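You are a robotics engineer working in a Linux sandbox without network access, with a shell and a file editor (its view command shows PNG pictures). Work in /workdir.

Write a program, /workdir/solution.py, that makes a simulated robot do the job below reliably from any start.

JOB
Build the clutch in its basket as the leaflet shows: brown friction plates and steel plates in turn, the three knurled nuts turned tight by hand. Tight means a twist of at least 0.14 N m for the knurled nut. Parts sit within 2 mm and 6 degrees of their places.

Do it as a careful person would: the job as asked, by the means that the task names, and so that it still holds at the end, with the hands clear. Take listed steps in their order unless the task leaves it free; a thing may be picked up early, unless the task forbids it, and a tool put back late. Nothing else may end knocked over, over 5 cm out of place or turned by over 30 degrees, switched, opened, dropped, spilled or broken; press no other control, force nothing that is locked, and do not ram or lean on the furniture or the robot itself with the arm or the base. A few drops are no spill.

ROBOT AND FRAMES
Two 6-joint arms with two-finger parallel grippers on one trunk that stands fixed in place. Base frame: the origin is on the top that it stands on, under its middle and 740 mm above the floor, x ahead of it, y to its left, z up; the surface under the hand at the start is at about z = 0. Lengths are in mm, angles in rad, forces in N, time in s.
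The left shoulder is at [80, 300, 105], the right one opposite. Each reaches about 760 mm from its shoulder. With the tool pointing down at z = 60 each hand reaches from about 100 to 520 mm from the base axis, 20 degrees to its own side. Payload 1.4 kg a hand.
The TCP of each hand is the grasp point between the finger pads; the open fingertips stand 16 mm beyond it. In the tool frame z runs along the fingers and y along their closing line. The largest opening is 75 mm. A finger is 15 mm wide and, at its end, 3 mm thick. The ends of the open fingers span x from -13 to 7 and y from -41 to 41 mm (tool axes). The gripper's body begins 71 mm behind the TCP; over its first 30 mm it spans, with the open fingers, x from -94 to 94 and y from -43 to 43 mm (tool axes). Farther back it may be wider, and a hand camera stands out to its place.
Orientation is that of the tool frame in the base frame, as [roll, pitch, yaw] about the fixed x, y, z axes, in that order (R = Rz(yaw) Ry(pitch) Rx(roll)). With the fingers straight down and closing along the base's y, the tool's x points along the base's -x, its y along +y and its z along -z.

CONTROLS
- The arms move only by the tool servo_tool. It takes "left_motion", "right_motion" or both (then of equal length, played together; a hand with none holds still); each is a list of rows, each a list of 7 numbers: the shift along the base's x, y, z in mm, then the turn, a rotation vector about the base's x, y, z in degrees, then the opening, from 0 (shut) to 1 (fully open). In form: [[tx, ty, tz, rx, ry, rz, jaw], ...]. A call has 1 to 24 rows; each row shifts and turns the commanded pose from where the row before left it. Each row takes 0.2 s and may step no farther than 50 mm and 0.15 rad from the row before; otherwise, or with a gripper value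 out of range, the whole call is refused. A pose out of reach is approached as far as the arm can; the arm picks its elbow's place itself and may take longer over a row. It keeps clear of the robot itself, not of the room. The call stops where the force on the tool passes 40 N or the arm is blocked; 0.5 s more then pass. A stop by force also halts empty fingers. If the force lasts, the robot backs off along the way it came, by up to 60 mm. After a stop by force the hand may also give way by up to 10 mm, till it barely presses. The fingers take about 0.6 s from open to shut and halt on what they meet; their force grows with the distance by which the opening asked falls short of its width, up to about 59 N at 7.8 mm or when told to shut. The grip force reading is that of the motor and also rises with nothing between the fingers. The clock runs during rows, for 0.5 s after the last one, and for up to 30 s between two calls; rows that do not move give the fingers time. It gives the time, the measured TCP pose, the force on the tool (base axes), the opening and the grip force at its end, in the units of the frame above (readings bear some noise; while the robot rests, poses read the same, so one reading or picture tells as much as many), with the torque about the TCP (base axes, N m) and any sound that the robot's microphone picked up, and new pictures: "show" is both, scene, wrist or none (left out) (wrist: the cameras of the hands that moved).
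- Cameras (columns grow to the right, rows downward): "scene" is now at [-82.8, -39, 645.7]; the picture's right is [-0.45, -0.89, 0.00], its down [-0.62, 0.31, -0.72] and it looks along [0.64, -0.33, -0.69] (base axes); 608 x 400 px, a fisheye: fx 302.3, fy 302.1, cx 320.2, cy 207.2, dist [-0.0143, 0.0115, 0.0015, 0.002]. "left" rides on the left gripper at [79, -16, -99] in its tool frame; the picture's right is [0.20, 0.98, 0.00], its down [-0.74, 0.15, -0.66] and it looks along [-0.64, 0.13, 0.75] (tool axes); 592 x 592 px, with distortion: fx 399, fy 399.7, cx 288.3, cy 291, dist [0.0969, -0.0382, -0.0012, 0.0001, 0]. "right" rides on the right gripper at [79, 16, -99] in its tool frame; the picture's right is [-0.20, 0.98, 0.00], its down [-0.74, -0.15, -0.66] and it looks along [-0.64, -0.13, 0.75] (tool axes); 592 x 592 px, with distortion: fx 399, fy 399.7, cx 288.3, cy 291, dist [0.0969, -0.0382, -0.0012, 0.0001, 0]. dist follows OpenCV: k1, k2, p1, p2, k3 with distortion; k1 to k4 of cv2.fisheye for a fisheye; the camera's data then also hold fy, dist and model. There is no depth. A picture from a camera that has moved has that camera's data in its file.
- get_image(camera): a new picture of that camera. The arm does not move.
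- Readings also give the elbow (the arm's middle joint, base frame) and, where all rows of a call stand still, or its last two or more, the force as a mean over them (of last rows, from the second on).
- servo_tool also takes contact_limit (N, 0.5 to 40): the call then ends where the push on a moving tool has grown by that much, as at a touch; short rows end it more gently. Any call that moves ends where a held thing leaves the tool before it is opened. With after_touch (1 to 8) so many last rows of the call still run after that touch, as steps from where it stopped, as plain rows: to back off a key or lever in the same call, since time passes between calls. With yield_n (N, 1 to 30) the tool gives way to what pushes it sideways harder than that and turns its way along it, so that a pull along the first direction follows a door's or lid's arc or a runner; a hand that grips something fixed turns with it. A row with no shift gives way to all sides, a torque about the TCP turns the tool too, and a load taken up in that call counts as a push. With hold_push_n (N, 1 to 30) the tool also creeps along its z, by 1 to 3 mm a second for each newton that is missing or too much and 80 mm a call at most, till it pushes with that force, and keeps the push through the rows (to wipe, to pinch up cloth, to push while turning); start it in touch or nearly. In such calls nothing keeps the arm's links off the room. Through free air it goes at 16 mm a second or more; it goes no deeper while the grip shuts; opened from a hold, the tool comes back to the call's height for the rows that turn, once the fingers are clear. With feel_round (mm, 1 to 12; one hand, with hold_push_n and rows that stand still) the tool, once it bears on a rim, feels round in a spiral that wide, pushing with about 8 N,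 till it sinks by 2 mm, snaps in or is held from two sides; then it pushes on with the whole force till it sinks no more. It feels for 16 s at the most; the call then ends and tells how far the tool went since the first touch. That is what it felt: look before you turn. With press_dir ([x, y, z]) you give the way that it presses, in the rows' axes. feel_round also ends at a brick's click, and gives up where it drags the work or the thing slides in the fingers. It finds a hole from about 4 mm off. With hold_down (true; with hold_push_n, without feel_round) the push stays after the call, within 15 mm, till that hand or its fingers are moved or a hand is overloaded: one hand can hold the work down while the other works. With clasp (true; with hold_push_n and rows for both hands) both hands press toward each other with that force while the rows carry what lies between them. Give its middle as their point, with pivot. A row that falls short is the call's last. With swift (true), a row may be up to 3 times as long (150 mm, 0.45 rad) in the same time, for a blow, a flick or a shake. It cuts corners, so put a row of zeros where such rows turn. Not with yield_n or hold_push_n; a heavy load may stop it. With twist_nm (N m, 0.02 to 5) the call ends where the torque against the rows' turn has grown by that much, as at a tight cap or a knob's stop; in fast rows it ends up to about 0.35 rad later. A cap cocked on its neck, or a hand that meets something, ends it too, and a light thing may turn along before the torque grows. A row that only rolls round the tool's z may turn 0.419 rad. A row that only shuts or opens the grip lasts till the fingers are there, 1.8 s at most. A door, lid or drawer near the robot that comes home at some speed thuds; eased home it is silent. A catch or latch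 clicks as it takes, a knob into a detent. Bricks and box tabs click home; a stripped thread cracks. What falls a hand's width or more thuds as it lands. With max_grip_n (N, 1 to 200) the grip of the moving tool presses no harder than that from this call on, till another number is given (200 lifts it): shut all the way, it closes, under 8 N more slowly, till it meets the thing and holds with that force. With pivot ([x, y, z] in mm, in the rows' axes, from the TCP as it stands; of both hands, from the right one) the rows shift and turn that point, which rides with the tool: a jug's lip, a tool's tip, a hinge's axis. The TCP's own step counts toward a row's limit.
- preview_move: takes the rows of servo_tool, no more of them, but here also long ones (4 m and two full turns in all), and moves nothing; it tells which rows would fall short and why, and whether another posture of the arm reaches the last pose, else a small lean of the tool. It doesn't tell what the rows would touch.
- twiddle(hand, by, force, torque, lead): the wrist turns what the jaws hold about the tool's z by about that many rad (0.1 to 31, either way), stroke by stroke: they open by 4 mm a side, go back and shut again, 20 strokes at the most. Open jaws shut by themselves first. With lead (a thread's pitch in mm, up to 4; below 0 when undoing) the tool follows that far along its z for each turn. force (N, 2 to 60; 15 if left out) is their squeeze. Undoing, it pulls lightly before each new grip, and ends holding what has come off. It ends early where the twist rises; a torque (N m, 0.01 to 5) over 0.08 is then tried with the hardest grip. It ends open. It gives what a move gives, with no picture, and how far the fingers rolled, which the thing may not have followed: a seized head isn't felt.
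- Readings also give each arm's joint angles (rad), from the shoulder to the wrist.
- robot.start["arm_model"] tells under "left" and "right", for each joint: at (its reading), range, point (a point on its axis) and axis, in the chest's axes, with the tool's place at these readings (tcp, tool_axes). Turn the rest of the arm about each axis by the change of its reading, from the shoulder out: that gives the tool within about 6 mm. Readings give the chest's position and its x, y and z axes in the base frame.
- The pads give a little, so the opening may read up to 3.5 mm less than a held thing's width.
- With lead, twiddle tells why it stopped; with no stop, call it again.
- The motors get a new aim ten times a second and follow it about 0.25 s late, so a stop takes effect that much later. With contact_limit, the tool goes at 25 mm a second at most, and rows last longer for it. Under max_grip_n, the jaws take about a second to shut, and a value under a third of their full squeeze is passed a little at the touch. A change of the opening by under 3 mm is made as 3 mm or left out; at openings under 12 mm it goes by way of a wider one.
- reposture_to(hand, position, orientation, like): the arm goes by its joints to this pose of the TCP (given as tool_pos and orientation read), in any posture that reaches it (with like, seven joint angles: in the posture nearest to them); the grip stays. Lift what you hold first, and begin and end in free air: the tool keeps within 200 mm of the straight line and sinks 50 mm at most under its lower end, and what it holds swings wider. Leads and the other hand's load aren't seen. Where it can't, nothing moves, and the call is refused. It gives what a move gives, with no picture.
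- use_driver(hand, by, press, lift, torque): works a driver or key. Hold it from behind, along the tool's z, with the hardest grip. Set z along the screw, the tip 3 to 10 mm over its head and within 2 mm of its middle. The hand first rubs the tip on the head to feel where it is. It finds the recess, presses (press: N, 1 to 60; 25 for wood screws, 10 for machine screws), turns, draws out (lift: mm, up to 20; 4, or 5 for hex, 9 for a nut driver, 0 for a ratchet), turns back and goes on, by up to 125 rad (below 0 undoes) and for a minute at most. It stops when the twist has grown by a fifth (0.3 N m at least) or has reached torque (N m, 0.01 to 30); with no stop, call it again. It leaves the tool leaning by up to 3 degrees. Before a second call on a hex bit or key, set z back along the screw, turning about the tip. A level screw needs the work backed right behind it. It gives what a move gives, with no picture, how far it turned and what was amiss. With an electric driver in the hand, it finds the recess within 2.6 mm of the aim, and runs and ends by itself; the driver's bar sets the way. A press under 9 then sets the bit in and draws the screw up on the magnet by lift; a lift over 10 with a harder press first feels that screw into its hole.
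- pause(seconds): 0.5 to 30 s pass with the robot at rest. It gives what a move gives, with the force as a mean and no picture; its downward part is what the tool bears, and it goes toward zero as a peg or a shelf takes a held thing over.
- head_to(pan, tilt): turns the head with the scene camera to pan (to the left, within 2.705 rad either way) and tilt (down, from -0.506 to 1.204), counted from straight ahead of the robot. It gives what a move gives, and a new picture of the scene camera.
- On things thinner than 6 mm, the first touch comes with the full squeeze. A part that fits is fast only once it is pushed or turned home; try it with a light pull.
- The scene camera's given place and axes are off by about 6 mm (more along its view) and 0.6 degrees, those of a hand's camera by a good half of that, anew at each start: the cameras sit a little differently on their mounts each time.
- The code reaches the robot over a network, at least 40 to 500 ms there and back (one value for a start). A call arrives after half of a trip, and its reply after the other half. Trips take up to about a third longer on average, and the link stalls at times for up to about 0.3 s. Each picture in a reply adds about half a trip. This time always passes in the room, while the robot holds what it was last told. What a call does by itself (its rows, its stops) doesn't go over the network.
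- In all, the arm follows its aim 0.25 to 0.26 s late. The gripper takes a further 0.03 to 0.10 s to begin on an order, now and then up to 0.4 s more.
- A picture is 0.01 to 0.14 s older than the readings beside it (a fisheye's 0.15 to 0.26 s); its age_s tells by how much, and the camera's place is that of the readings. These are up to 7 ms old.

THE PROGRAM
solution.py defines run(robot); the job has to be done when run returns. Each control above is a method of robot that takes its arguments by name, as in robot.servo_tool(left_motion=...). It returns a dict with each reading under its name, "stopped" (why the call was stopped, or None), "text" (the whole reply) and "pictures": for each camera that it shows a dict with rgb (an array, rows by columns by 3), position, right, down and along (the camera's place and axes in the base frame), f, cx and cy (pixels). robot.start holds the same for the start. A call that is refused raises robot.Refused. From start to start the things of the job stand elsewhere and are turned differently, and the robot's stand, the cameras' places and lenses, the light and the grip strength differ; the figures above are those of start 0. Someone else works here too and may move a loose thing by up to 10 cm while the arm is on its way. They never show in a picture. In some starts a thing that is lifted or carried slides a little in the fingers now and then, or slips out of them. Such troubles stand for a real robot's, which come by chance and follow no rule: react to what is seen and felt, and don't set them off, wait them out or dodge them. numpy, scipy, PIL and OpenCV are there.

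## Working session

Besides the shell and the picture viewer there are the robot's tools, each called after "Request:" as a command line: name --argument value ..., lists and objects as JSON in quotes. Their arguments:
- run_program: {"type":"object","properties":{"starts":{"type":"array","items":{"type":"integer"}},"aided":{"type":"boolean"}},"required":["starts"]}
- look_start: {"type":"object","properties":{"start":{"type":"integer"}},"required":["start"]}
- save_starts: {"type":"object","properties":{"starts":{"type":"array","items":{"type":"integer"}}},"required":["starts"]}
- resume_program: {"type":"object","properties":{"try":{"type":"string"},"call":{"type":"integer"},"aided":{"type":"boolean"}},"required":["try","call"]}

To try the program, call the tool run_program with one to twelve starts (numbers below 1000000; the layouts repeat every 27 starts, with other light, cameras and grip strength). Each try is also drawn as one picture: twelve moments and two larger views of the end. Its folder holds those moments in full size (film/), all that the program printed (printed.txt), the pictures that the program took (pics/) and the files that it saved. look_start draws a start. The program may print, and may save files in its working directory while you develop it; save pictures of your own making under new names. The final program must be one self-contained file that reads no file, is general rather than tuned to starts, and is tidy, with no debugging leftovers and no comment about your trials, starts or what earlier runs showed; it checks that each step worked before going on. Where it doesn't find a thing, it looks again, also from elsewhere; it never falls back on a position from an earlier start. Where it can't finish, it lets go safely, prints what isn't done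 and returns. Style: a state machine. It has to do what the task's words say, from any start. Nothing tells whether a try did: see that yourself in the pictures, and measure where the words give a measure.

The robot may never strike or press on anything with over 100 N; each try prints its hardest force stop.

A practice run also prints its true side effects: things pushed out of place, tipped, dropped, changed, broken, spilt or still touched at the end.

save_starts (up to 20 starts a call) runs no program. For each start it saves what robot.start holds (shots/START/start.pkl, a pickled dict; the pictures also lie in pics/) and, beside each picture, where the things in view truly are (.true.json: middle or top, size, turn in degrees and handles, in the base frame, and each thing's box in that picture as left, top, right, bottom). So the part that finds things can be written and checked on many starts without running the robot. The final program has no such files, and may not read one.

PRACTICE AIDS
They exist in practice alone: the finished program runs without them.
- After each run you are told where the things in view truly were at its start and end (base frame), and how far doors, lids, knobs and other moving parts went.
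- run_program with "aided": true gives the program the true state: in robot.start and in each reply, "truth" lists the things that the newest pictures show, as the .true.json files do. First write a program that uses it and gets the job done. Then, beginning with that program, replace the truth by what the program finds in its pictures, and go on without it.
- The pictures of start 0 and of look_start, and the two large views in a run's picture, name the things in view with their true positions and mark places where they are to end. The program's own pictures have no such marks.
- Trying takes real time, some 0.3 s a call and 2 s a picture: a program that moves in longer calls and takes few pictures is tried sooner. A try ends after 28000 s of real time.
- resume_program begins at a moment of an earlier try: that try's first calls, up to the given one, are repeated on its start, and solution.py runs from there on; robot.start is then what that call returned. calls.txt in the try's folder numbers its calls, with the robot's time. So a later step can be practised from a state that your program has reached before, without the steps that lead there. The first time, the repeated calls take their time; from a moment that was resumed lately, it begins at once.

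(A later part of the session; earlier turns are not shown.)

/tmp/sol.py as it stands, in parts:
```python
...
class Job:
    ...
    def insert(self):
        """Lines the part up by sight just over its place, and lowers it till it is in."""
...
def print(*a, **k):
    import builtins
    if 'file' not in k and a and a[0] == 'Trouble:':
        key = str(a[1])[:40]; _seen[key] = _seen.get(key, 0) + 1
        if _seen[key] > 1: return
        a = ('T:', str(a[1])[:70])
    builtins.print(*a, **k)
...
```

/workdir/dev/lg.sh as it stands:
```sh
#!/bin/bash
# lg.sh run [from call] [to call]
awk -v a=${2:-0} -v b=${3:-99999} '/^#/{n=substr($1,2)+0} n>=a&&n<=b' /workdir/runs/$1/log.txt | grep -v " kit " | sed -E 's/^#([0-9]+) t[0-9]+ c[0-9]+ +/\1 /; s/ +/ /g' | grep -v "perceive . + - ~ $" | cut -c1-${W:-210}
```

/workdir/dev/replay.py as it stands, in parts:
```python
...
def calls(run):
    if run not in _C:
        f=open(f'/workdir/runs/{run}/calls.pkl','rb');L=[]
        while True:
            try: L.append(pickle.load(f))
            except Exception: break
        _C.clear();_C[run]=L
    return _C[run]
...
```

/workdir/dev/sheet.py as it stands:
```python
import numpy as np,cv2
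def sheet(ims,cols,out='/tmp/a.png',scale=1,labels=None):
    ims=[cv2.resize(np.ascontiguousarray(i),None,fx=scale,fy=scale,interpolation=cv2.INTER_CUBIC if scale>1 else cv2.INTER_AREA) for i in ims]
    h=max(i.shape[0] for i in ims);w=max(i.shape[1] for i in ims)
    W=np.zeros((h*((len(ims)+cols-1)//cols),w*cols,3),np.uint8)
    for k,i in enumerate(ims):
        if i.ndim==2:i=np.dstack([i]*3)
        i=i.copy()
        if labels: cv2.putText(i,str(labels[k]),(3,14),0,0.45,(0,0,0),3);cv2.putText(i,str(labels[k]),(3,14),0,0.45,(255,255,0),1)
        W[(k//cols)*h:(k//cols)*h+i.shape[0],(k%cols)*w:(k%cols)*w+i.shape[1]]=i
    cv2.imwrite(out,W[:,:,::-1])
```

Request:
run_program --starts '[90,92,100,104,85,88,93,95,96,97,109,89]' --aided true

```text
start 90: the program ran to its end; ended at 1244 s after 598 calls; force stops 0; side effects: none; picture: runs/019_start90/film.png
truly, at the start (base frame, mm): friction plate middle [180.0, 65.0, 14.0], turned -90.0 degrees; steel clutch plate middle [180.0, -405.0, 13.0], turned -86.0 degrees; friction plate middle [180.0, -265.0, 14.0], turned -96.0 degrees; steel clutch plate middle [320.0, 65.0, 13.0], turned -78.0 degrees; friction plate middle [180.0, 205.0, 14.0], turned -102.0 degrees; steel clutch plate middle [320.0, -265.0, 13.0], turned -70.0 degrees; friction plate middle [320.0, 205.0, 14.0], turned -108.0 degrees; pressure plate middle [272.0, -346.0, 19.0], turned 65.0 degrees; release bearing middle [404.0, -56.0, 5.0], turned -1.0 degrees; clutch spring middle [369.0, 378.0, 14.0], turned 145.0 degrees; clutch spring middle [541.0, 158.0, 14.0], turned 76.0 degrees; clutch spring middle [557.0, 330.0, 14.0], turned -155.0 degrees; knurled nut middle [390.0, -276.0, 10.0], turned 32.0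 degrees; knurled nut middle [425.0, -315.0, 17.0], turned -90.0 degrees; clutch basket middle [290.0, -100.0, 55.0], turned -90.0 degrees; leaflet middle [604.0, -80.0, 133.0], turned -90.0 degrees
truly, at the end (base frame, mm): friction plate middle [291.0, -100.0, 38.0], turned -92.0 degrees; friction plate middle [291.0, -100.0, 48.0], turned -92.0 degrees; friction plate middle [289.0, -100.0, 43.0], turned -92.0 degrees; friction plate middle [290.0, -100.0, 53.0], turned -152.0 degrees; pressure plate middle [290.0, -100.0, 65.0], turned 28.0 degrees; release bearing middle [290.0, -100.0, 75.0], turned -12.0 degrees; lifter pin middle [290.0, -100.0, 81.0], turned -62.0 degrees; clutch spring middle [278.0, -77.0, 75.0], turned 69.0 degrees; spring retainer middle [277.0, -76.0, 91.0], turned -112.0 degrees; clutch spring middle [316.0, -100.0, 75.0], turned 17.0 degrees; spring retainer middle [276.0, -123.0, 91.0], turned 7.0 degrees; clutch spring middle [276.0, -122.0, 75.0], turned 107.0 degrees; spring retainer middle [316.0, -100.0, 91.0], turned 9.0 degrees; knurled nut middle [277.0, -77.0, 100.0], turned 137.0 degrees; knurled nut middle [276.0, -123.0, 100.0], turned -50.0 degrees; knurled nut middle [316.0, -101.0, 100.0], turned -30.0 degrees
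calls 598 cpu 199 MB 155 todo 0 troubles []

start 92: the program ran to its end; ended at 1154 s after 566 calls; force stops 0; side effects: none; picture: runs/019_start92/film.png
truly, at the start (base frame, mm): friction plate middle [125.0, -38.0, 2.0], turned -91.0 degrees; steel clutch plate middle [180.0, -405.0, 13.0], turned -86.0 degrees; friction plate middle [180.0, -265.0, 14.0], turned -96.0 degrees; steel clutch plate middle [320.0, 65.0, 13.0], turned -78.0 degrees; friction plate middle [180.0, 205.0, 14.0], turned -102.0 degrees; steel clutch plate middle [320.0, -265.0, 13.0], turned -70.0 degrees; friction plate middle [320.0, 205.0, 14.0], turned -108.0 degrees; pressure plate middle [299.0, -370.0, 20.0], turned -87.0 degrees; release bearing middle [159.0, -162.0, 5.0], turned -21.0 degrees; lifter pin middle [384.0, -449.0, 7.0], turned -90.0 degrees; clutch spring middle [519.0, 227.0, 14.0], turned 23.0 degrees; clutch spring middle [273.0, 314.0, 14.0], turned -9.0 degrees; clutch spring middle [403.0, -130.0, 14.0], turned 94.0 degrees; knurled nut middle [440.0, -139.0, 7.0], turned 74.0 degrees; knurled nut middle [545.0, -323.0, 7.0], turned 42.0 degrees; clutch basket middle [290.0, -100.0, 55.0], turned -90.0 degrees
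truly, at the end (base frame, mm): friction plate middle [290.0, -100.0, 38.0], turned -151.0 degrees; friction plate middle [290.0, -100.0, 48.0], turned -91.0 degrees; friction plate middle [290.0, -100.0, 43.0], turned -91.0 degrees; friction plate middle [290.0, -100.0, 53.0], turned -151.0 degrees; pressure plate middle [291.0, -100.0, 65.0], turned -92.0 degrees; release bearing middle [290.0, -100.0, 75.0], turned -54.0 degrees; lifter pin middle [290.0, -100.0, 81.0], turned 117.0 degrees; clutch spring middle [277.0, -123.0, 75.0], turned -64.0 degrees; spring retainer middle [317.0, -100.0, 91.0], turned -59.0 degrees; clutch spring middle [277.0, -77.0, 75.0], turned -61.0 degrees; spring retainer middle [277.0, -76.0, 91.0], turned 59.0 degrees; clutch spring middle [316.0, -100.0, 75.0], turned 88.0 degrees; spring retainer middle [276.0, -122.0, 91.0], turned 146.0 degrees; knurled nut middle [277.0, -77.0, 100.0], turned 75.0 degrees; knurled nut middle [316.0, -101.0, 100.0], turned 74.0 degrees; knurled nut middle [276.0, -123.0, 100.0], turned 47.0 degrees
T: the fingers did not get round the spring retainer
calls 566 cpu 175 MB 153 todo 0 troubles [1]

start 100: the program ran to its end; ended at 1715 s after 791 calls; force stops 0; side effects: none; picture: runs/019_start100/film.png
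truly, at the start (base frame, mm): friction plate middle [220.0, -232.0, 3.0], turned -52.0 degrees; steel clutch plate middle [555.0, -513.0, 13.0], turned -41.0 degrees; friction plate middle [456.0, -415.0, 14.0], turned -51.0 degrees; steel clutch plate middle [322.0, -81.0, 13.0], turned -33.0 degrees; friction plate middle [124.0, -81.0, 14.0], turned -57.0 degrees; steel clutch plate middle [555.0, -315.0, 13.0], turned -25.0 degrees; friction plate middle [223.0, 18.0, 14.0], turned -63.0 degrees; pressure plate middle [730.0, -433.0, 16.0], turned 47.0 degrees; release bearing middle [331.0, -410.0, 5.0], turned -152.0 degrees; lifter pin middle [795.0, -350.0, 7.0], turned 136.0 degrees; clutch spring middle [147.0, 148.0, 14.0], turned 99.0 degrees; clutch spring middle [74.0, 108.0, 14.0], turned -48.0 degrees; clutch spring middle [316.0, 170.0, 14.0], turned -89.0 degrees; knurled nut middle [474.0, -114.0, 7.0], turned 84.0 degrees; knurled nut middle [679.0, -274.0, 19.0], turned 152.0 degrees; knurled nut middle [758.0, -247.0, 7.0], turned 58.0 degrees
truly, at the end (base frame, mm): friction plate middle [418.0, -219.0, 53.0], turned -165.0 degrees; friction plate middle [417.0, -219.0, 43.0], turned 15.0 degrees; friction plate middle [417.0, -220.0, 48.0], turned -45.0 degrees; friction plate middle [418.0, -220.0, 38.0], turned -45.0 degrees; pressure plate middle [417.0, -219.0, 65.0], turned 74.0 degrees; release bearing middle [416.0, -220.0, 75.0], turned -85.0 degrees; lifter pin middle [416.0, -220.0, 81.0], turned -137.0 degrees; clutch spring middle [392.0, -212.0, 75.0], turned 63.0 degrees; spring retainer middle [436.0, -201.0, 91.0], turned -52.0 degrees; spring retainer middle [391.0, -212.0, 91.0], turned -59.0 degrees; clutch spring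 middle [424.0, -246.0, 75.0], turned 172.0 degrees; spring retainer middle [425.0, -245.0, 91.0], turned 30.0 degrees; knurled nut middle [392.0, -213.0, 100.0], turned 125.0 degrees; knurled nut middle [436.0, -201.0, 100.0], turned 90.0 degrees; knurled nut middle [424.0, -245.0, 100.0], turned 85.0 degrees; clutch basket middle [417.0, -220.0, 55.0], turned -45.0 degrees
T: the lifter pin does not show well enough
T: the fingers did not get round the knurled nut
T: the nut has not taken its thread
calls 791 cpu 251 MB 159 todo 0 troubles [1, 1, 1]

start 104: the program ran to its end; ended at 1207 s after 535 calls; force stops 0; side effects: none; picture: runs/019_start104/film.png
truly, at the start (base frame, mm): friction plate middle [180.0, 65.0, 14.0], turned -90.0 degrees; steel clutch plate middle [180.0, -405.0, 13.0], turned -86.0 degrees; friction plate middle [180.0, -265.0, 14.0], turned -96.0 degrees; steel clutch plate middle [320.0, 65.0, 13.0], turned -78.0 degrees; friction plate middle [180.0, 205.0, 14.0], turned -102.0 degrees; steel clutch plate middle [320.0, -265.0, 13.0], turned -70.0 degrees; friction plate middle [320.0, 205.0, 14.0], turned -108.0 degrees; pressure plate middle [285.0, -376.0, 19.0], turned 30.0 degrees; release bearing middle [305.0, -280.0, 14.0], turned 88.0 degrees; clutch spring middle [465.0, 351.0, 14.0], turned 12.0 degrees; clutch spring middle [547.0, 259.0, 14.0], turned 142.0 degrees; clutch spring middle [404.0, -154.0, 14.0], turned 112.0 degrees; knurled nut middle [449.0, -155.0, 7.0], turned 130.0 degrees; knurled nut middle [480.0, -301.0, 7.0], turned -18.0 degrees; knurled nut middle [385.0, -355.0, 7.0], turned -84.0 degrees; clutch basket middle [290.0, -100.0, 55.0], turned -90.0 degrees
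truly, at the end (base frame, mm): friction plate middle [290.0, -100.0, 38.0], turned -151.0 degrees; friction plate middle [290.0, -99.0, 48.0], turned -31.0 degrees; friction plate middle [290.0, -99.0, 43.0], turned -91.0 degrees; friction plate middle [290.0, -100.0, 53.0], turned -151.0 degrees; pressure plate middle [290.0, -100.0, 65.0], turned 28.0 degrees; release bearing middle [290.0, -100.0, 75.0], turned 58.0 degrees; lifter pin middle [290.0, -101.0, 81.0], turned 156.0 degrees; clutch spring middle [277.0, -122.0, 75.0], turned -90.0 degrees; spring retainer middle [276.0, -122.0, 91.0], turned -101.0 degrees; clutch spring middle [278.0, -77.0, 75.0], turned 85.0 degrees; spring retainer middle [278.0, -77.0, 91.0], turned 162.0 degrees; clutch spring middle [317.0, -100.0, 75.0], turned 110.0 degrees; spring retainer middle [317.0, -101.0, 91.0], turned -171.0 degrees; knurled nut middle [277.0, -77.0, 100.0], turned 119.0 degrees; knurled nut middle [276.0, -123.0, 100.0], turned 45.0 degrees; knurled nut middle [317.0, -101.0, 100.0], turned -30.0 degrees
calls 535 cpu 185 MB 155 todo 0 troubles []

start 85: the program ran to its end; ended at 1300 s after 597 calls; force stops 0; side effects: none; picture: runs/019_start85/film.png
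truly, at the start (base frame, mm): friction plate middle [260.0, -291.0, 2.0], turned -51.0 degrees; steel clutch plate middle [555.0, -513.0, 13.0], turned -41.0 degrees; friction plate middle [456.0, -414.0, 14.0], turned -51.0 degrees; steel clutch plate middle [322.0, -81.0, 13.0], turned -33.0 degrees; friction plate middle [124.0, -81.0, 14.0], turned -57.0 degrees; steel clutch plate middle [555.0, -315.0, 13.0], turned -25.0 degrees; friction plate middle [223.0, 18.0, 14.0], turned -63.0 degrees; pressure plate middle [631.0, -450.0, 23.0], turned -171.0 degrees; release bearing middle [471.0, -398.0, 14.0], turned -17.0 degrees; clutch spring middle [442.0, 28.0, 14.0], turned 0.0 degrees; spring retainer middle [361.0, 28.0, 22.0], turned -45.0 degrees; clutch spring middle [388.0, 189.0, 14.0], turned -76.0 degrees; clutch spring middle [225.0, 209.0, 14.0], turned 66.0 degrees; knurled nut middle [471.0, -117.0, 7.0], turned -144.0 degrees; knurled nut middle [574.0, -213.0, 19.0], turned -126.0 degrees; knurled nut middle [613.0, -254.0, 19.0], turned 31.0 degrees
truly, at the end (base frame, mm): friction plate middle [417.0, -219.0, 53.0], turned 14.0 degrees; friction plate middle [417.0, -219.0, 43.0], turned -106.0 degrees; friction plate middle [417.0, -220.0, 48.0], turned -107.0 degrees; friction plate middle [418.0, -219.0, 38.0], turned -106.0 degrees; pressure plate middle [417.0, -219.0, 65.0], turned -167.0 degrees; release bearing middle [417.0, -219.0, 75.0], turned -12.0 degrees; lifter pin middle [417.0, -219.0, 81.0], turned -165.0 degrees; spring retainer middle [436.0, -202.0, 91.0], turned -52.0 degrees; clutch spring middle [424.0, -245.0, 75.0], turned -171.0 degrees; spring retainer middle [392.0, -212.0, 91.0], turned -121.0 degrees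; clutch spring middle [393.0, -212.0, 75.0], turned 6.0 degrees; spring retainer middle [424.0, -245.0, 91.0], turned -59.0 degrees; knurled nut middle [436.0, -201.0, 100.0], turned -149.0 degrees; knurled nut middle [392.0, -212.0, 100.0], turned 140.0 degrees; knurled nut middle [423.0, -245.0, 100.0], turned 39.0 degrees; clutch basket middle [417.0, -219.0, 55.0], turned -46.0 degrees
calls 597 cpu 210 MB 153 todo 0 troubles []

start 88: the program ran to its end; ended at 1389 s after 566 calls; force stops 0; side effects: none; picture: runs/019_start88/film.png
truly, at the start (base frame, mm): friction plate middle [221.0, -342.0, 2.0], turned -62.0 degrees; steel clutch plate middle [555.0, -513.0, 13.0], turned -41.0 degrees; friction plate middle [456.0, -414.0, 14.0], turned -51.0 degrees; steel clutch plate middle [322.0, -81.0, 13.0], turned -33.0 degrees; friction plate middle [124.0, -81.0, 14.0], turned -57.0 degrees; steel clutch plate middle [555.0, -315.0, 13.0], turned -25.0 degrees; friction plate middle [223.0, 18.0, 14.0], turned -63.0 degrees; pressure plate middle [684.0, -470.0, 18.0], turned 29.0 degrees; release bearing middle [653.0, -592.0, 5.0], turned 174.0 degrees; clutch spring middle [123.0, 104.0, 14.0], turned -55.0 degrees; clutch spring middle [410.0, 163.0, 14.0], turned 141.0 degrees; clutch spring middle [278.0, 267.0, 14.0], turned 12.0 degrees; knurled nut middle [617.0, -382.0, 7.0], turned -125.0 degrees; leaflet middle [659.0, -5.0, 133.0], turned -45.0 degrees
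truly, at the end (base frame, mm): friction plate middle [417.0, -219.0, 53.0], turned 14.0 degrees; friction plate middle [417.0, -219.0, 43.0], turned -106.0 degrees; friction plate middle [416.0, -219.0, 48.0], turned -46.0 degrees; friction plate middle [417.0, -218.0, 38.0], turned -46.0 degrees; pressure plate middle [417.0, -219.0, 65.0], turned 74.0 degrees; release bearing middle [417.0, -218.0, 75.0], turned -132.0 degrees; lifter pin middle [417.0, -218.0, 81.0], turned -151.0 degrees; clutch spring middle [436.0, -200.0, 75.0], turned -155.0 degrees; spring retainer middle [392.0, -212.0, 91.0], turned -111.0 degrees; clutch spring middle [393.0, -211.0, 75.0], turned 100.0 degrees; spring retainer middle [436.0, -201.0, 91.0], turned -60.0 degrees; clutch spring middle [424.0, -244.0, 75.0], turned 9.0 degrees; spring retainer middle [423.0, -245.0, 91.0], turned -59.0 degrees; knurled nut middle [436.0, -201.0, 100.0], turned -3.0 degrees; knurled nut middle [424.0, -245.0, 100.0], turned -56.0 degrees; knurled nut middle [392.0, -212.0, 100.0], turned -125.0 degrees
calls 566 cpu 236 MB 148 todo 0 troubles []

start 93: the program ran to its end; ended at 1356 s after 579 calls; force stops 0; side effects: none; picture: runs/019_start93/film.png
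truly, at the start (base frame, mm): friction plate middle [180.0, 65.0, 14.0], turned -90.0 degrees; steel clutch plate middle [180.0, -405.0, 13.0], turned -86.0 degrees; friction plate middle [181.0, -268.0, 26.0], turned -98.0 degrees; steel clutch plate middle [320.0, 65.0, 13.0], turned -78.0 degrees; friction plate middle [180.0, 205.0, 14.0], turned -102.0 degrees; steel clutch plate middle [320.0, -265.0, 13.0], turned -70.0 degrees; friction plate middle [320.0, 205.0, 14.0], turned -108.0 degrees; pressure plate middle [259.0, -329.0, 19.0], turned 69.0 degrees; release bearing middle [407.0, -271.0, 17.0], turned -157.0 degrees; clutch spring middle [535.0, 273.0, 14.0], turned -65.0 degrees; spring retainer middle [425.0, 115.0, 22.0], turned -90.0 degrees; clutch spring middle [473.0, 4.0, 14.0], turned 84.0 degrees; clutch spring middle [463.0, 350.0, 14.0], turned -54.0 degrees; knurled nut middle [404.0, -181.0, 9.0], turned -29.0 degrees; knurled nut middle [333.0, -238.0, 12.0], turned 165.0 degrees; knurled nut middle [521.0, -297.0, 7.0], turned 177.0 degrees
truly, at the end (base frame, mm): friction plate middle [291.0, -100.0, 38.0], turned -152.0 degrees; friction plate middle [290.0, -100.0, 53.0], turned -151.0 degrees; friction plate middle [289.0, -101.0, 43.0], turned -92.0 degrees; steel clutch plate middle [290.0, -99.0, 50.0], turned -92.0 degrees; friction plate middle [290.0, -99.0, 48.0], turned -152.0 degrees; pressure plate middle [290.0, -100.0, 65.0], turned 28.0 degrees; release bearing middle [290.0, -100.0, 75.0], turned -168.0 degrees; lifter pin middle [290.0, -100.0, 81.0], turned 60.0 degrees; clutch spring middle [278.0, -77.0, 75.0], turned -124.0 degrees; spring retainer middle [317.0, -101.0, 91.0], turned -108.0 degrees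; clutch spring middle [317.0, -100.0, 75.0], turned -172.0 degrees; spring retainer middle [276.0, -122.0, 91.0], turned 126.0 degrees; clutch spring middle [277.0, -122.0, 75.0], turned -141.0 degrees; spring retainer middle [278.0, -77.0, 91.0], turned -148.0 degrees; knurled nut middle [276.0, -123.0, 100.0], turned -64.0 degrees; knurled nut middle [316.0, -101.0, 100.0], turned 80.0 degrees
T: the fingers missed the lifter pin
calls 579 cpu 244 MB 154 todo 0 troubles [1]

start 95: the program ran to its end; ended at 1560 s after 653 calls; force stops 0; side effects: none; picture: runs/019_start95/film.png
truly, at the start (base frame, mm): friction plate middle [257.0, -304.0, 2.0], turned -42.0 degrees; steel clutch plate middle [555.0, -513.0, 13.0], turned -41.0 degrees; friction plate middle [456.0, -414.0, 14.0], turned -51.0 degrees; steel clutch plate middle [322.0, -81.0, 13.0], turned -33.0 degrees; friction plate middle [124.0, -81.0, 14.0], turned -57.0 degrees; steel clutch plate middle [555.0, -315.0, 13.0], turned -25.0 degrees; friction plate middle [226.0, 21.0, 14.0], turned -62.0 degrees; pressure plate middle [613.0, -483.0, 19.0], turned 166.0 degrees; lifter pin middle [759.0, -298.0, 10.0], turned 174.0 degrees; clutch spring middle [85.0, 29.0, 14.0], turned -98.0 degrees; clutch spring middle [399.0, 59.0, 14.0], turned -89.0 degrees; clutch spring middle [316.0, 228.0, 14.0], turned -157.0 degrees; knurled nut middle [571.0, -152.0, 7.0], turned 85.0 degrees; knurled nut middle [546.0, -222.0, 7.0], turned -169.0 degrees; knurled nut middle [749.0, -242.0, 7.0], turned -68.0 degrees; clutch basket middle [417.0, -219.0, 55.0], turned -45.0 degrees
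truly, at the end (base frame, mm): friction plate middle [417.0, -219.0, 53.0], turned -46.0 degrees; friction plate middle [417.0, -219.0, 43.0], turned -46.0 degrees; friction plate middle [418.0, -219.0, 48.0], turned -166.0 degrees; friction plate middle [417.0, -219.0, 38.0], turned -166.0 degrees; pressure plate middle [417.0, -220.0, 65.0], turned -166.0 degrees; release bearing middle [417.0, -220.0, 75.0], turned 78.0 degrees; lifter pin middle [417.0, -220.0, 81.0], turned -164.0 degrees; clutch spring middle [436.0, -202.0, 75.0], turned 26.0 degrees; spring retainer middle [436.0, -201.0, 91.0], turned 55.0 degrees; clutch spring middle [391.0, -212.0, 75.0], turned -122.0 degrees; spring retainer middle [391.0, -212.0, 91.0], turned -15.0 degrees; clutch spring middle [424.0, -244.0, 75.0], turned 86.0 degrees; spring retainer middle [423.0, -245.0, 91.0], turned 61.0 degrees; knurled nut middle [436.0, -201.0, 100.0], turned 132.0 degrees; knurled nut middle [392.0, -212.0, 100.0], turned 21.0 degrees; knurled nut middle [424.0, -245.0, 100.0], turned -29.0 degrees
calls 653 cpu 215 MB 156 todo 0 troubles []

start 96: the program ran to its end; ended at 1355 s after 592 calls; force stops 0; side effects: none; picture: runs/019_start96/film.png
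truly, at the start (base frame, mm): friction plate middle [225.0, -319.0, 2.0], turned -78.0 degrees; steel clutch plate middle [555.0, -513.0, 13.0], turned -41.0 degrees; friction plate middle [456.0, -414.0, 14.0], turned -51.0 degrees; steel clutch plate middle [322.0, -81.0, 13.0], turned -33.0 degrees; friction plate middle [124.0, -81.0, 14.0], turned -57.0 degrees; steel clutch plate middle [555.0, -315.0, 13.0], turned -25.0 degrees; friction plate middle [223.0, 18.0, 14.0], turned -63.0 degrees; pressure plate middle [628.0, -416.0, 21.0], turned 47.0 degrees; release bearing middle [551.0, -372.0, 13.0], turned -145.0 degrees; lifter pin middle [577.0, -110.0, 10.0], turned 134.0 degrees; clutch spring middle [334.0, 152.0, 14.0], turned -18.0 degrees; clutch spring middle [367.0, 110.0, 14.0], turned -5.0 degrees; clutch spring middle [123.0, 108.0, 14.0], turned -148.0 degrees; knurled nut middle [495.0, -81.0, 7.0], turned 87.0 degrees; knurled nut middle [744.0, -220.0, 7.0], turned 10.0 degrees; clutch basket middle [417.0, -219.0, 55.0], turned -45.0 degrees
truly, at the end (base frame, mm): friction plate middle [417.0, -219.0, 53.0], turned -107.0 degrees; friction plate middle [417.0, -219.0, 43.0], turned -106.0 degrees; friction plate middle [417.0, -220.0, 48.0], turned -47.0 degrees; friction plate middle [417.0, -220.0, 38.0], turned -107.0 degrees; pressure plate middle [417.0, -220.0, 65.0], turned 73.0 degrees; release bearing middle [417.0, -219.0, 75.0], turned -112.0 degrees; lifter pin middle [417.0, -220.0, 81.0], turned 125.0 degrees; clutch spring middle [423.0, -246.0, 75.0], turned 94.0 degrees; spring retainer middle [392.0, -212.0, 91.0], turned -112.0 degrees; clutch spring middle [392.0, -212.0, 75.0], turned 179.0 degrees; spring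 retainer middle [436.0, -201.0, 91.0], turned -61.0 degrees; spring retainer middle [423.0, -245.0, 91.0], turned -61.0 degrees; knurled nut middle [436.0, -201.0, 100.0], turned 20.0 degrees; knurled nut middle [392.0, -212.0, 100.0], turned -71.0 degrees; knurled nut middle [423.0, -245.0, 100.0], turned 31.0 degrees; clutch basket middle [417.0, -219.0, 55.0], turned -46.0 degrees
calls 592 cpu 251 MB 157 todo 0 troubles []

start 97: the program ran to its end; ended at 1397 s after 610 calls; force stops 0; side effects: none; picture: runs/019_start97/film.png
truly, at the start (base frame, mm): friction plate middle [250.0, -333.0, 2.0], turned -45.0 degrees; steel clutch plate middle [555.0, -513.0, 13.0], turned -41.0 degrees; friction plate middle [456.0, -414.0, 14.0], turned -51.0 degrees; steel clutch plate middle [320.0, -80.0, 13.0], turned -38.0 degrees; friction plate middle [124.0, -81.0, 14.0], turned -57.0 degrees; steel clutch plate middle [555.0, -315.0, 13.0], turned -25.0 degrees; friction plate middle [223.0, 18.0, 14.0], turned -63.0 degrees; pressure plate middle [626.0, -486.0, 23.0], turned 158.0 degrees; release bearing middle [497.0, -503.0, 13.0], turned -87.0 degrees; clutch spring middle [196.0, 154.0, 14.0], turned -132.0 degrees; spring retainer middle [361.0, 28.0, 22.0], turned -45.0 degrees; clutch spring middle [155.0, 126.0, 14.0], turned -115.0 degrees; spring retainer middle [396.0, -7.0, 22.0], turned -45.0 degrees; clutch spring middle [477.0, -95.0, 14.0], turned -63.0 degrees; knurled nut middle [518.0, -133.0, 7.0], turned -13.0 degrees; knurled nut middle [625.0, -168.0, 7.0], turned -175.0 degrees
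truly, at the end (base frame, mm): friction plate middle [417.0, -219.0, 53.0], turned 13.0 degrees; friction plate middle [417.0, -220.0, 43.0], turned -107.0 degrees; friction plate middle [417.0, -219.0, 48.0], turned -47.0 degrees; friction plate middle [417.0, -219.0, 38.0], turned -46.0 degrees; pressure plate middle [417.0, -219.0, 65.0], turned -167.0 degrees; release bearing middle [417.0, -219.0, 75.0], turned -70.0 degrees; lifter pin middle [416.0, -220.0, 81.0], turned 136.0 degrees; clutch spring middle [422.0, -245.0, 75.0], turned -170.0 degrees; spring retainer middle [392.0, -212.0, 91.0], turned -96.0 degrees; clutch spring middle [437.0, -201.0, 75.0], turned 164.0 degrees; spring retainer middle [436.0, -201.0, 91.0], turned 0.0 degrees; clutch spring middle [392.0, -211.0, 75.0], turned -46.0 degrees; spring retainer middle [423.0, -246.0, 91.0], turned 30.0 degrees; knurled nut middle [436.0, -201.0, 100.0], turned -13.0 degrees; knurled nut middle [392.0, -212.0, 100.0], turned -138.0 degrees; knurled nut middle [423.0, -245.0, 100.0], turned 39.0 degrees
T: the friction plate is not in the fingers as it should be
calls 610 cpu 208 MB 145 todo 0 troubles [1]

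start 109: the program ran to its end; ended at 1345 s after 588 calls; force stops 0; side effects: none; picture: runs/019_start109/film.png
truly, at the start (base frame, mm): friction plate middle [180.0, 65.0, 14.0], turned -90.0 degrees; steel clutch plate middle [180.0, -405.0, 13.0], turned -86.0 degrees; friction plate middle [180.0, -265.0, 14.0], turned -96.0 degrees; steel clutch plate middle [320.0, 65.0, 13.0], turned -78.0 degrees; friction plate middle [180.0, 205.0, 14.0], turned -102.0 degrees; steel clutch plate middle [320.0, -265.0, 13.0], turned -70.0 degrees; friction plate middle [320.0, 205.0, 14.0], turned -108.0 degrees; release bearing middle [329.0, -207.0, 13.0], turned 99.0 degrees; clutch spring middle [408.0, -48.0, 14.0], turned -3.0 degrees; spring retainer middle [425.0, 115.0, 22.0], turned -90.0 degrees; clutch spring middle [541.0, 278.0, 14.0], turned -103.0 degrees; clutch spring middle [180.0, 321.0, 14.0], turned 114.0 degrees; knurled nut middle [433.0, -170.0, 7.0], turned 153.0 degrees; knurled nut middle [432.0, -287.0, 19.0], turned 164.0 degrees; knurled nut middle [481.0, -345.0, 7.0], turned 142.0 degrees; clutch basket middle [290.0, -100.0, 55.0], turned -90.0 degrees
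truly, at the end (base frame, mm): friction plate middle [290.0, -100.0, 38.0], turned -91.0 degrees; friction plate middle [290.0, -101.0, 43.0], turned -91.0 degrees; friction plate middle [289.0, -100.0, 48.0], turned 90.0 degrees; friction plate middle [290.0, -101.0, 53.0], turned 149.0 degrees; pressure plate middle [290.0, -101.0, 65.0], turned -91.0 degrees; release bearing middle [290.0, -101.0, 75.0], turned 169.0 degrees; lifter pin middle [289.0, -101.0, 81.0], turned -11.0 degrees; clutch spring middle [317.0, -101.0, 75.0], turned 12.0 degrees; spring retainer middle [277.0, -77.0, 91.0], turned -112.0 degrees; clutch spring middle [277.0, -123.0, 75.0], turned -180.0 degrees; spring retainer middle [276.0, -122.0, 91.0], turned -100.0 degrees; clutch spring middle [278.0, -77.0, 75.0], turned -109.0 degrees; spring retainer middle [316.0, -101.0, 91.0], turned -66.0 degrees; knurled nut middle [277.0, -77.0, 100.0], turned 154.0 degrees; knurled nut middle [316.0, -101.0, 100.0], turned -140.0 degrees; knurled nut middle [276.0, -123.0, 100.0], turned -155.0 degrees
T: the release bearing has slid in the fingers
T: the release bearing does not go into its place
calls 588 cpu 255 MB 155 todo 0 troubles [2, 1]

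start 89: the program ran to its end; ended at 1504 s after 583 calls; force stops 0; side effects: none; picture: runs/019_start89/film.png
truly, at the start (base frame, mm): friction plate middle [180.0, 65.0, 14.0], turned -90.0 degrees; steel clutch plate middle [180.0, -405.0, 13.0], turned -86.0 degrees; friction plate middle [180.0, -265.0, 14.0], turned -96.0 degrees; steel clutch plate middle [320.0, 65.0, 13.0], turned -78.0 degrees; friction plate middle [180.0, 205.0, 14.0], turned -102.0 degrees; steel clutch plate middle [320.0, -265.0, 13.0], turned -70.0 degrees; friction plate middle [327.0, 206.0, 14.0], turned -108.0 degrees; pressure plate middle [298.0, -346.0, 23.0], turned 103.0 degrees; release bearing middle [481.0, -358.0, 5.0], turned -175.0 degrees; lifter pin middle [478.0, -289.0, 10.0], turned -90.0 degrees; clutch spring middle [435.0, 329.0, 14.0], turned -17.0 degrees; clutch spring middle [522.0, 162.0, 14.0], turned 134.0 degrees; clutch spring middle [433.0, -38.0, 14.0], turned -42.0 degrees; knurled nut middle [338.0, -246.0, 12.0], turned -132.0 degrees; knurled nut middle [393.0, -295.0, 9.0], turned -78.0 degrees; clutch basket middle [290.0, -100.0, 55.0], turned -90.0 degrees
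truly, at the end (base frame, mm): friction plate middle [291.0, -100.0, 38.0], turned -151.0 degrees; friction plate middle [290.0, -100.0, 53.0], turned -32.0 degrees; friction plate middle [290.0, -101.0, 43.0], turned 149.0 degrees; friction plate middle [290.0, -100.0, 48.0], turned -92.0 degrees; pressure plate middle [290.0, -100.0, 65.0], turned 148.0 degrees; release bearing middle [290.0, -100.0, 75.0], turned -142.0 degrees; lifter pin middle [290.0, -100.0, 81.0], turned -172.0 degrees; clutch spring middle [278.0, -77.0, 75.0], turned -86.0 degrees; spring retainer middle [276.0, -122.0, 91.0], turned -73.0 degrees; clutch spring middle [317.0, -100.0, 75.0], turned 120.0 degrees; spring retainer middle [278.0, -76.0, 91.0], turned 162.0 degrees; clutch spring middle [277.0, -122.0, 75.0], turned -70.0 degrees; spring retainer middle [317.0, -101.0, 91.0], turned 173.0 degrees; knurled nut middle [276.0, -123.0, 100.0], turned 14.0 degrees; knurled nut middle [316.0, -101.0, 100.0], turned 179.0 degrees; knurled nut middle [277.0, -77.0, 100.0], turned -17.0 degrees
T: the fingers did not get round the lifter pin
calls 583 cpu 263 MB 156 todo 0 troubles [1]
```

```bash
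cd /workdir; cp -r src /tmp/src_019; mkdir -p keep && cp -r src keep/src_019; cat dev/stats.py | head -40; for r in runs/019_*; do echo $r $(grep -A12 "== tighten" $r/log.txt | grep "stroke" | sed 's/.*stroke \[ *\([0-9.]*\) *\([0-9.]*\).*deg \([-0-9]*\) \(True\|False\) tw \([-0-9.]*\).*/h\1 f\2 d\3 \4 \5;/'); done | cut -c1-250
```

```text
import re,sys,glob,numpy as np,collections
np.set_printoptions(precision=2,suppress=True)
D=collections.defaultdict(list)
for f in sorted(glob.glob('/workdir/runs/%s*/log.txt'%sys.argv[1])):
    kind=None
    for l in open(f):
        m=re.search(r'== grasp (\w+)\(',l)
        if m: kind=m[1]
        t=re.search(r'TRUE\(([-\d.]+),([-\d.]+),([-\d.]+) t(\d+).*?z\[([-\d.]+), ([-\d.]+)\]',l)
        if not t: continue
        tr=np.array(list(map(float,t.groups()[:3])));tr[2]=(tr[2]+float(t[5])+float(t[6]))/3
        for tag,pat in(('weigh',r'weigh True ([\d.]+) .*? part \(([-\d.]+),([-\d.]+),([-\d.]+)'),('seated',r'seated \w+ ([\d.]+) n\d+ \(([-\d.]+),([-\d.]+),([-\d.]+)'),('grasp',r'== grasp \w+()\(([-\d.]+),([-\d.]+),([-\d.]+)'),('nut_h',r'nut_height .*? ([\d.]+) \(([-\d.]+),([-\d.]+),([-\d.]+)')):
            m=re.search(pat,l)
            if m:
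                e=np.array(list(map(float,m.groups()[1:])))-tr
                if np.abs(e).max()<12: D[tag,kind].append(np.r_[e,float(m[1] or 0)])
for k,v in sorted(D.items()):
    v=np.array(v);print(k,len(v),'med',np.median(v,0),'sd',v.std(0),'min score %.2f'%v[:,3].min(),'max',np.abs(v[:,:3]).max(0))
runs/019_start100 h93.6 f44. d31 True 0.03; h93.42 f44. d23 True 0.02; h93.58 f44. d60 False 0.25; h93.58 f46. d8 True -0.03;
runs/019_start104 h93.19 f44. d30 True -0.01; h93.02 f44. d21 True -0.00; h93.25 f44. d16 True -0.00;
runs/019_start109 h93.36 f44. d17 True 0.05; h93.51 f44. d25 True -0.05; h93.53 f44. d29 True 0.01;
runs/019_start85 h93.25 f44. d44 True 0.01; h93.52 f44. d27 True 0.05; h93.12 f44. d34 True -0.13;
runs/019_start88 h93.2 f44. d31 True -0.04; h93.37 f44. d22 True -0.02; h93.39 f44. d20 True 0.01;
runs/019_start89 h92.64 f44. d54 True 0.01; h93.55 f44. d46 True 0.04; h93.45 f44. d50 True 0.04;
runs/019_start90 h93.26 f44. d23 True -0.04; h93.67 f44. d19 True 0.06; h93.15 f44. d16 True -0.01;
runs/019_start92 h92.76 f44. d25 True 0.01; h93.51 f44. d31 True -0.01; h92.96 f44. d50 True -0.01;
runs/019_start93 h92.8 f44. d19 True -0.03; h92.93 f44. d17 True -0.05; h93.46 f44. d18 True -0.08;
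runs/019_start95 h92.92 f44. d42 True -0.03; h93.45 f44. d54 True -0.04; h93.44 f44. d24 True 0.01;
runs/019_start96 h93.16 f44. d55 True -0.01; h93.78 f44. d56 True -0.01; h93.32 f44. d45 True 0.02;
runs/019_start97 h93.03 f44. d25 True -0.06; h93.43 f44. d14 True -0.03; h93.12 f44. d27 True -0.07;
```

View /workdir/runs/019_start100/film.png

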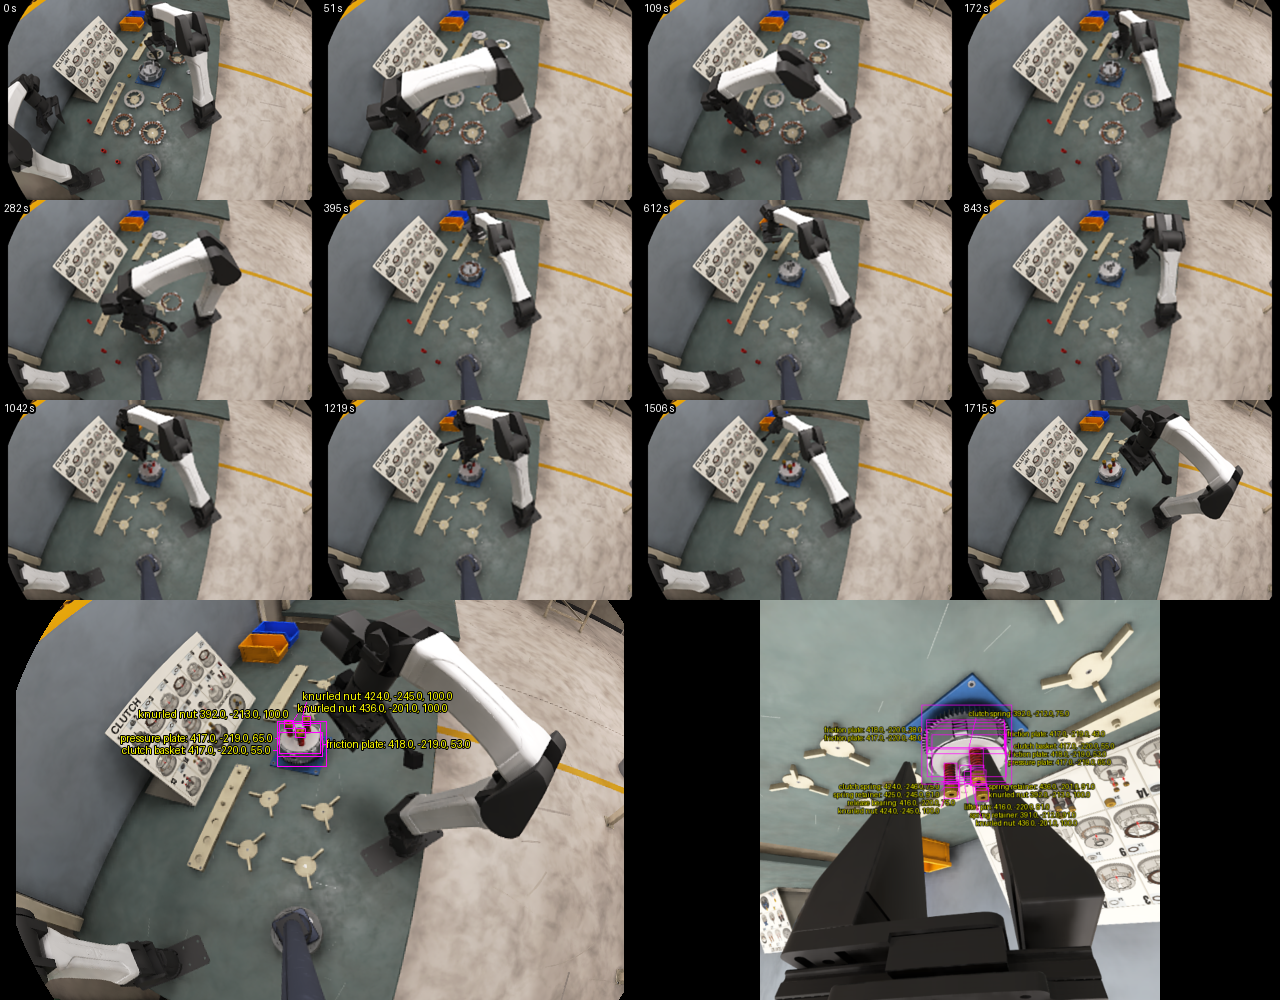

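```bash
cd /workdir && W=220 dev/lg.sh 019_start104 | grep -v "kit " | grep -A32 "== start_thread" | tail -36; cat > /tmp/t8.py <<'E'
import sys; sys.path.insert(0,'/workdir/dev')
from replay import *
C=calls('019_start104')
for i,c in enumerate(C):
    if isinstance(c[2],dict) and c[1].get('twist_nm',0)>.205: print(i,c[2]['stopped'],'|',' '.join(c[2]['text'].split())[:600]);break
E
python /tmp/t8.py
```

```text
464 == tighten 
467 CUT stopped in row 9 (right hand): the torque grew by the amount asked; the commanded pose is now the measured one
468 stroke [93.02 44. 0.22] deg 21 True tw -0.00 [ 0.9 -0.5 -0.4] [-0.9 -0.0 -1.1|1.9 0.6 -43.2]
469 == choose todo1
469 == inspect nut(189.1,-201.9,7.0 t0 y0)s1.3TRUE none 
469 plan nut(189.1,-201.9,7.0 t0 y0)s1.3 r cost 0.2 slant 0 w20 held [ 0.5 0. 13.5] q [0.01 0.77 1.17 1.17 1.62 0.07] -> seat (-13.7,-22.6,107.3 t0 y85)
471 == grasp nut(190.0,-200.6,7.0 t1 y-0)s2.3TRUE(190.0,-201.0,7.0 t0 y-18 z[0.0, 14.0]) 
474 grip 0 -> 18.5 tool (190.3,-200.2,19.7 t179 y180)
476 weigh True 0.54 [-0.0 0.2 0.1|0.3 3.2 -0.0] part (191.1,-200.1,50.3 t3 y-0) w18.5 F [-0.3 -0.5 -1. ] TRUE(191.0,-201.0,50.0 t0 y-17 z[43.0, 57.0])
476 == carry 
477 == insert 
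478 weigh True 0.53 [-0.0 0.0 0.0|-0.6 0.0 0.0] part (-13.2,-21.1,121.3 t1 y85) w18.5 F [ 0.4 -0.3 0.2] TRUE none
480 weigh True 0.61 [-0.1 0.1 0.0|-0.5 -0.6 0.0] part (-14.6,-22.1,110.2 t1 y85) w18.5 F [1.8 1. 0.1] TRUE none
482 weigh True 0.67 [0.0 -0.0 0.1|-0.8 1.9 0.1] part (-14.1,-22.8,106.9 t2 y85) w18.5 F [2.9 1.6 3.7] TRUE none
482 == start_thread 
486 weigh True 0.63 [-0.0 -0.2 -0.0|-0.6 3.7 0.1] part (-13.2,-22.5,106.2 t2 y-74) w18.8 F [-2.9 -1.6 -5.3] TRUE none
489 == run_down 
491 nut_height 98.9 -> 98.7 0.62 (-13.7,-22.6,105.7 t1 y-1) TRUE none turn -1.1
495 stroke [98.65 18. 0.08] deg 223 False tw 0.07 [-1.7 -1.2 -0.1] [0.3 -0.0 -0.9|0.2 -0.2 -0.4]
499 stroke [98.03 18. 0.08] deg 223 False tw 0.10 [3.9 0.9 0.2] [0.4 0.1 0.6|0.1 -0.2 -0.5]
503 stroke [97.41 18. 0.08] deg 224 False tw 0.05 [0.3 0.2 0.1] [0.2 0.4 -0.2|0.1 -0.1 -0.4]
507 stroke [96.79 18. 0.08] deg 224 False tw 0.02 [-2. -2.7 -0.5] [0.1 0.5 0.2|0.1 0.2 -0.2]
511 stroke [96.17 18. 0.08] deg 223 False tw 0.07 [3. 2.3 0.4] [-0.5 1.5 0.6|0.2 -0.1 -0.3]
512 nut_height 95.5 -> 95.2 0.61 (-13.6,-22.6,102.2 t0 y-1) TRUE none turn -1.2
516 stroke [95.18 18. 0.08] deg 224 False tw 0.07 [3.2 1.5 1.8] [-0.3 0.8 1.1|0.1 -0.1 -0.1]
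520 stroke [94.56 18. 0.08] deg 223 False tw 0.07 [2.3 1.3 0.1] [-0.3 0.7 0.8|0.2 -0.2 -0.2]
524 stroke [93.94 18. 0.08] deg 223 False tw 0.05 [4.6 1.5 1.7] [-0.1 1.2 0.2|0.6 0.0 -0.5]
527 CUT stopped in row 6 (right hand): the torque grew by the amount asked; the commanded pose is now the measured one
528 stroke [93.32 18. 0.08] deg 87 True tw -0.04 [1. 1.3 1.1] [4.6 -2.5 -1.1|5.6 -0.2 -149.8]
529 nut_height 93.1 -> 93.2 0.58 (-13.8,-22.5,100.2 t1 y-1) TRUE none turn -1.2
529 == tighten 
532 CUT stopped in row 7 (right hand): the torque grew by the amount asked; the commanded pose is now the measured one
533 stroke [93.25 44. 0.22] deg 16 True tw -0.00 [-0.1 0.2 0.6] [-1.1 0.7 -1.3|1.7 0.2 -47.9]
534 == choose todo0
534 == finish 
535 parts S(-0.5,0.6,50.6 t0 y-1)s2.1 spr(26.5,0.3,75.6 t0 y-1)s2.4 nut(26.5,-0.6,100.2 t1 y-1)s2.3 nut(-12.7,23.2,100.0 t0 y-1)s2.3 nut(-13.8,-22.5,100.2 t1 y-1)s2.3 bear(0.1,-0.4,75.4 t1 y-1)s2.4 F(-1.1,0.1,53.9 t0 y-1
393 stopped in row 11 (right hand): the torque grew by the amount asked; the commanded pose is now the measured one | clock: 864.1 left_tool_pos: [26.9, 565.2, 188.8] left_orientation: [3.14, 0.143, -1.445] left_ft_force: [-0.6, -0.7, 0.1] left_moment: [-0.01, -0.04, -0.01] left_width: 26.3 left_grip_force: 0.1 left_joint angles: [-1.693, 0.049, 0.0, 1.506, 1.445, 1.574, 0.003] left_elbow: [56.1, 332.2, 369.1] right_tool_pos: [315.2, -98.2, 117.2] right_orientation: [-3.107, -0.033, -0.846] right_ft_force: [0.8, 0.5, 1.2] right_moment: [-0.03, -0.04, -0.01] right_width: 18.5 right_grip_force: 42.2 right_joint angles: [0.824, 0.176, 0.0, 1.67, 1.262, 1.607, -1.473] right_elbow: [104.8, -250.9, 365.1] right joi
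```

```bash
cd /workdir && cat > /tmp/t9.py <<'E'
import sys,glob,re,collections; sys.path.insert(0,'/workdir/dev')
from replay import *
for d in sorted(glob.glob('/workdir/runs/%s*'%sys.argv[1])):
    run=d.split('/')[-1];C=calls(run);keys=collections.Counter();F=[]
    for i,c in enumerate(C):
        if not isinstance(c[2],dict): print(run,i,'REFUSED',c[2]);continue
        for k in c[2]:
            if not re.match('left_|right_|chest|clock|text|stopped|pictures|truth|head|arm_model|(left|right) (joint|elbow)',k): keys[k,str(c[2][k])[:50]]+=1
        if c[2].get('stopped') and 'torque' not in c[2]['stopped']: keys[i,c[2]['stopped'][:80]]+=1
        F.append((max(norm(c[2]['right_ft_force']),norm(c[2]['left_ft_force'])),i))
    print(run,dict(keys),'maxF',[(round(f),i) for f,i in sorted(F)[-3:]])
E
python /tmp/t9.py 019 | cut -c1-700
```

```text
019_start100 {} maxF [(17, 222), (17, 237), (17, 231)]
019_start104 {} maxF [(13, 411), (13, 282), (14, 314)]
019_start109 {(181, 'stopped in row 3 (left hand): the held thing left the tool; the commanded pose i'): 1} maxF [(13, 373), (14, 379), (15, 357)]
019_start85 {} maxF [(15, 253), (15, 240), (16, 513)]
019_start88 {} maxF [(16, 162), (16, 182), (17, 160)]
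019_start89 {} maxF [(14, 12), (15, 368), (16, 119)]
019_start90 {} maxF [(13, 331), (14, 24), (14, 293)]
019_start92 {} maxF [(13, 294), (13, 331), (14, 152)]
019_start93 {} maxF [(14, 263), (14, 12), (15, 104)]
019_start95 {} maxF [(15, 563), (16, 555), (17, 121)]
019_start96 {} maxF [(15, 338), (15, 493), (18, 494)]
019_start97 {(170, 'stopped in row 6 (right hand): the held thing left the tool; the commanded pose '): 1} maxF [(13, 425), (14, 116), (16, 231)]
```

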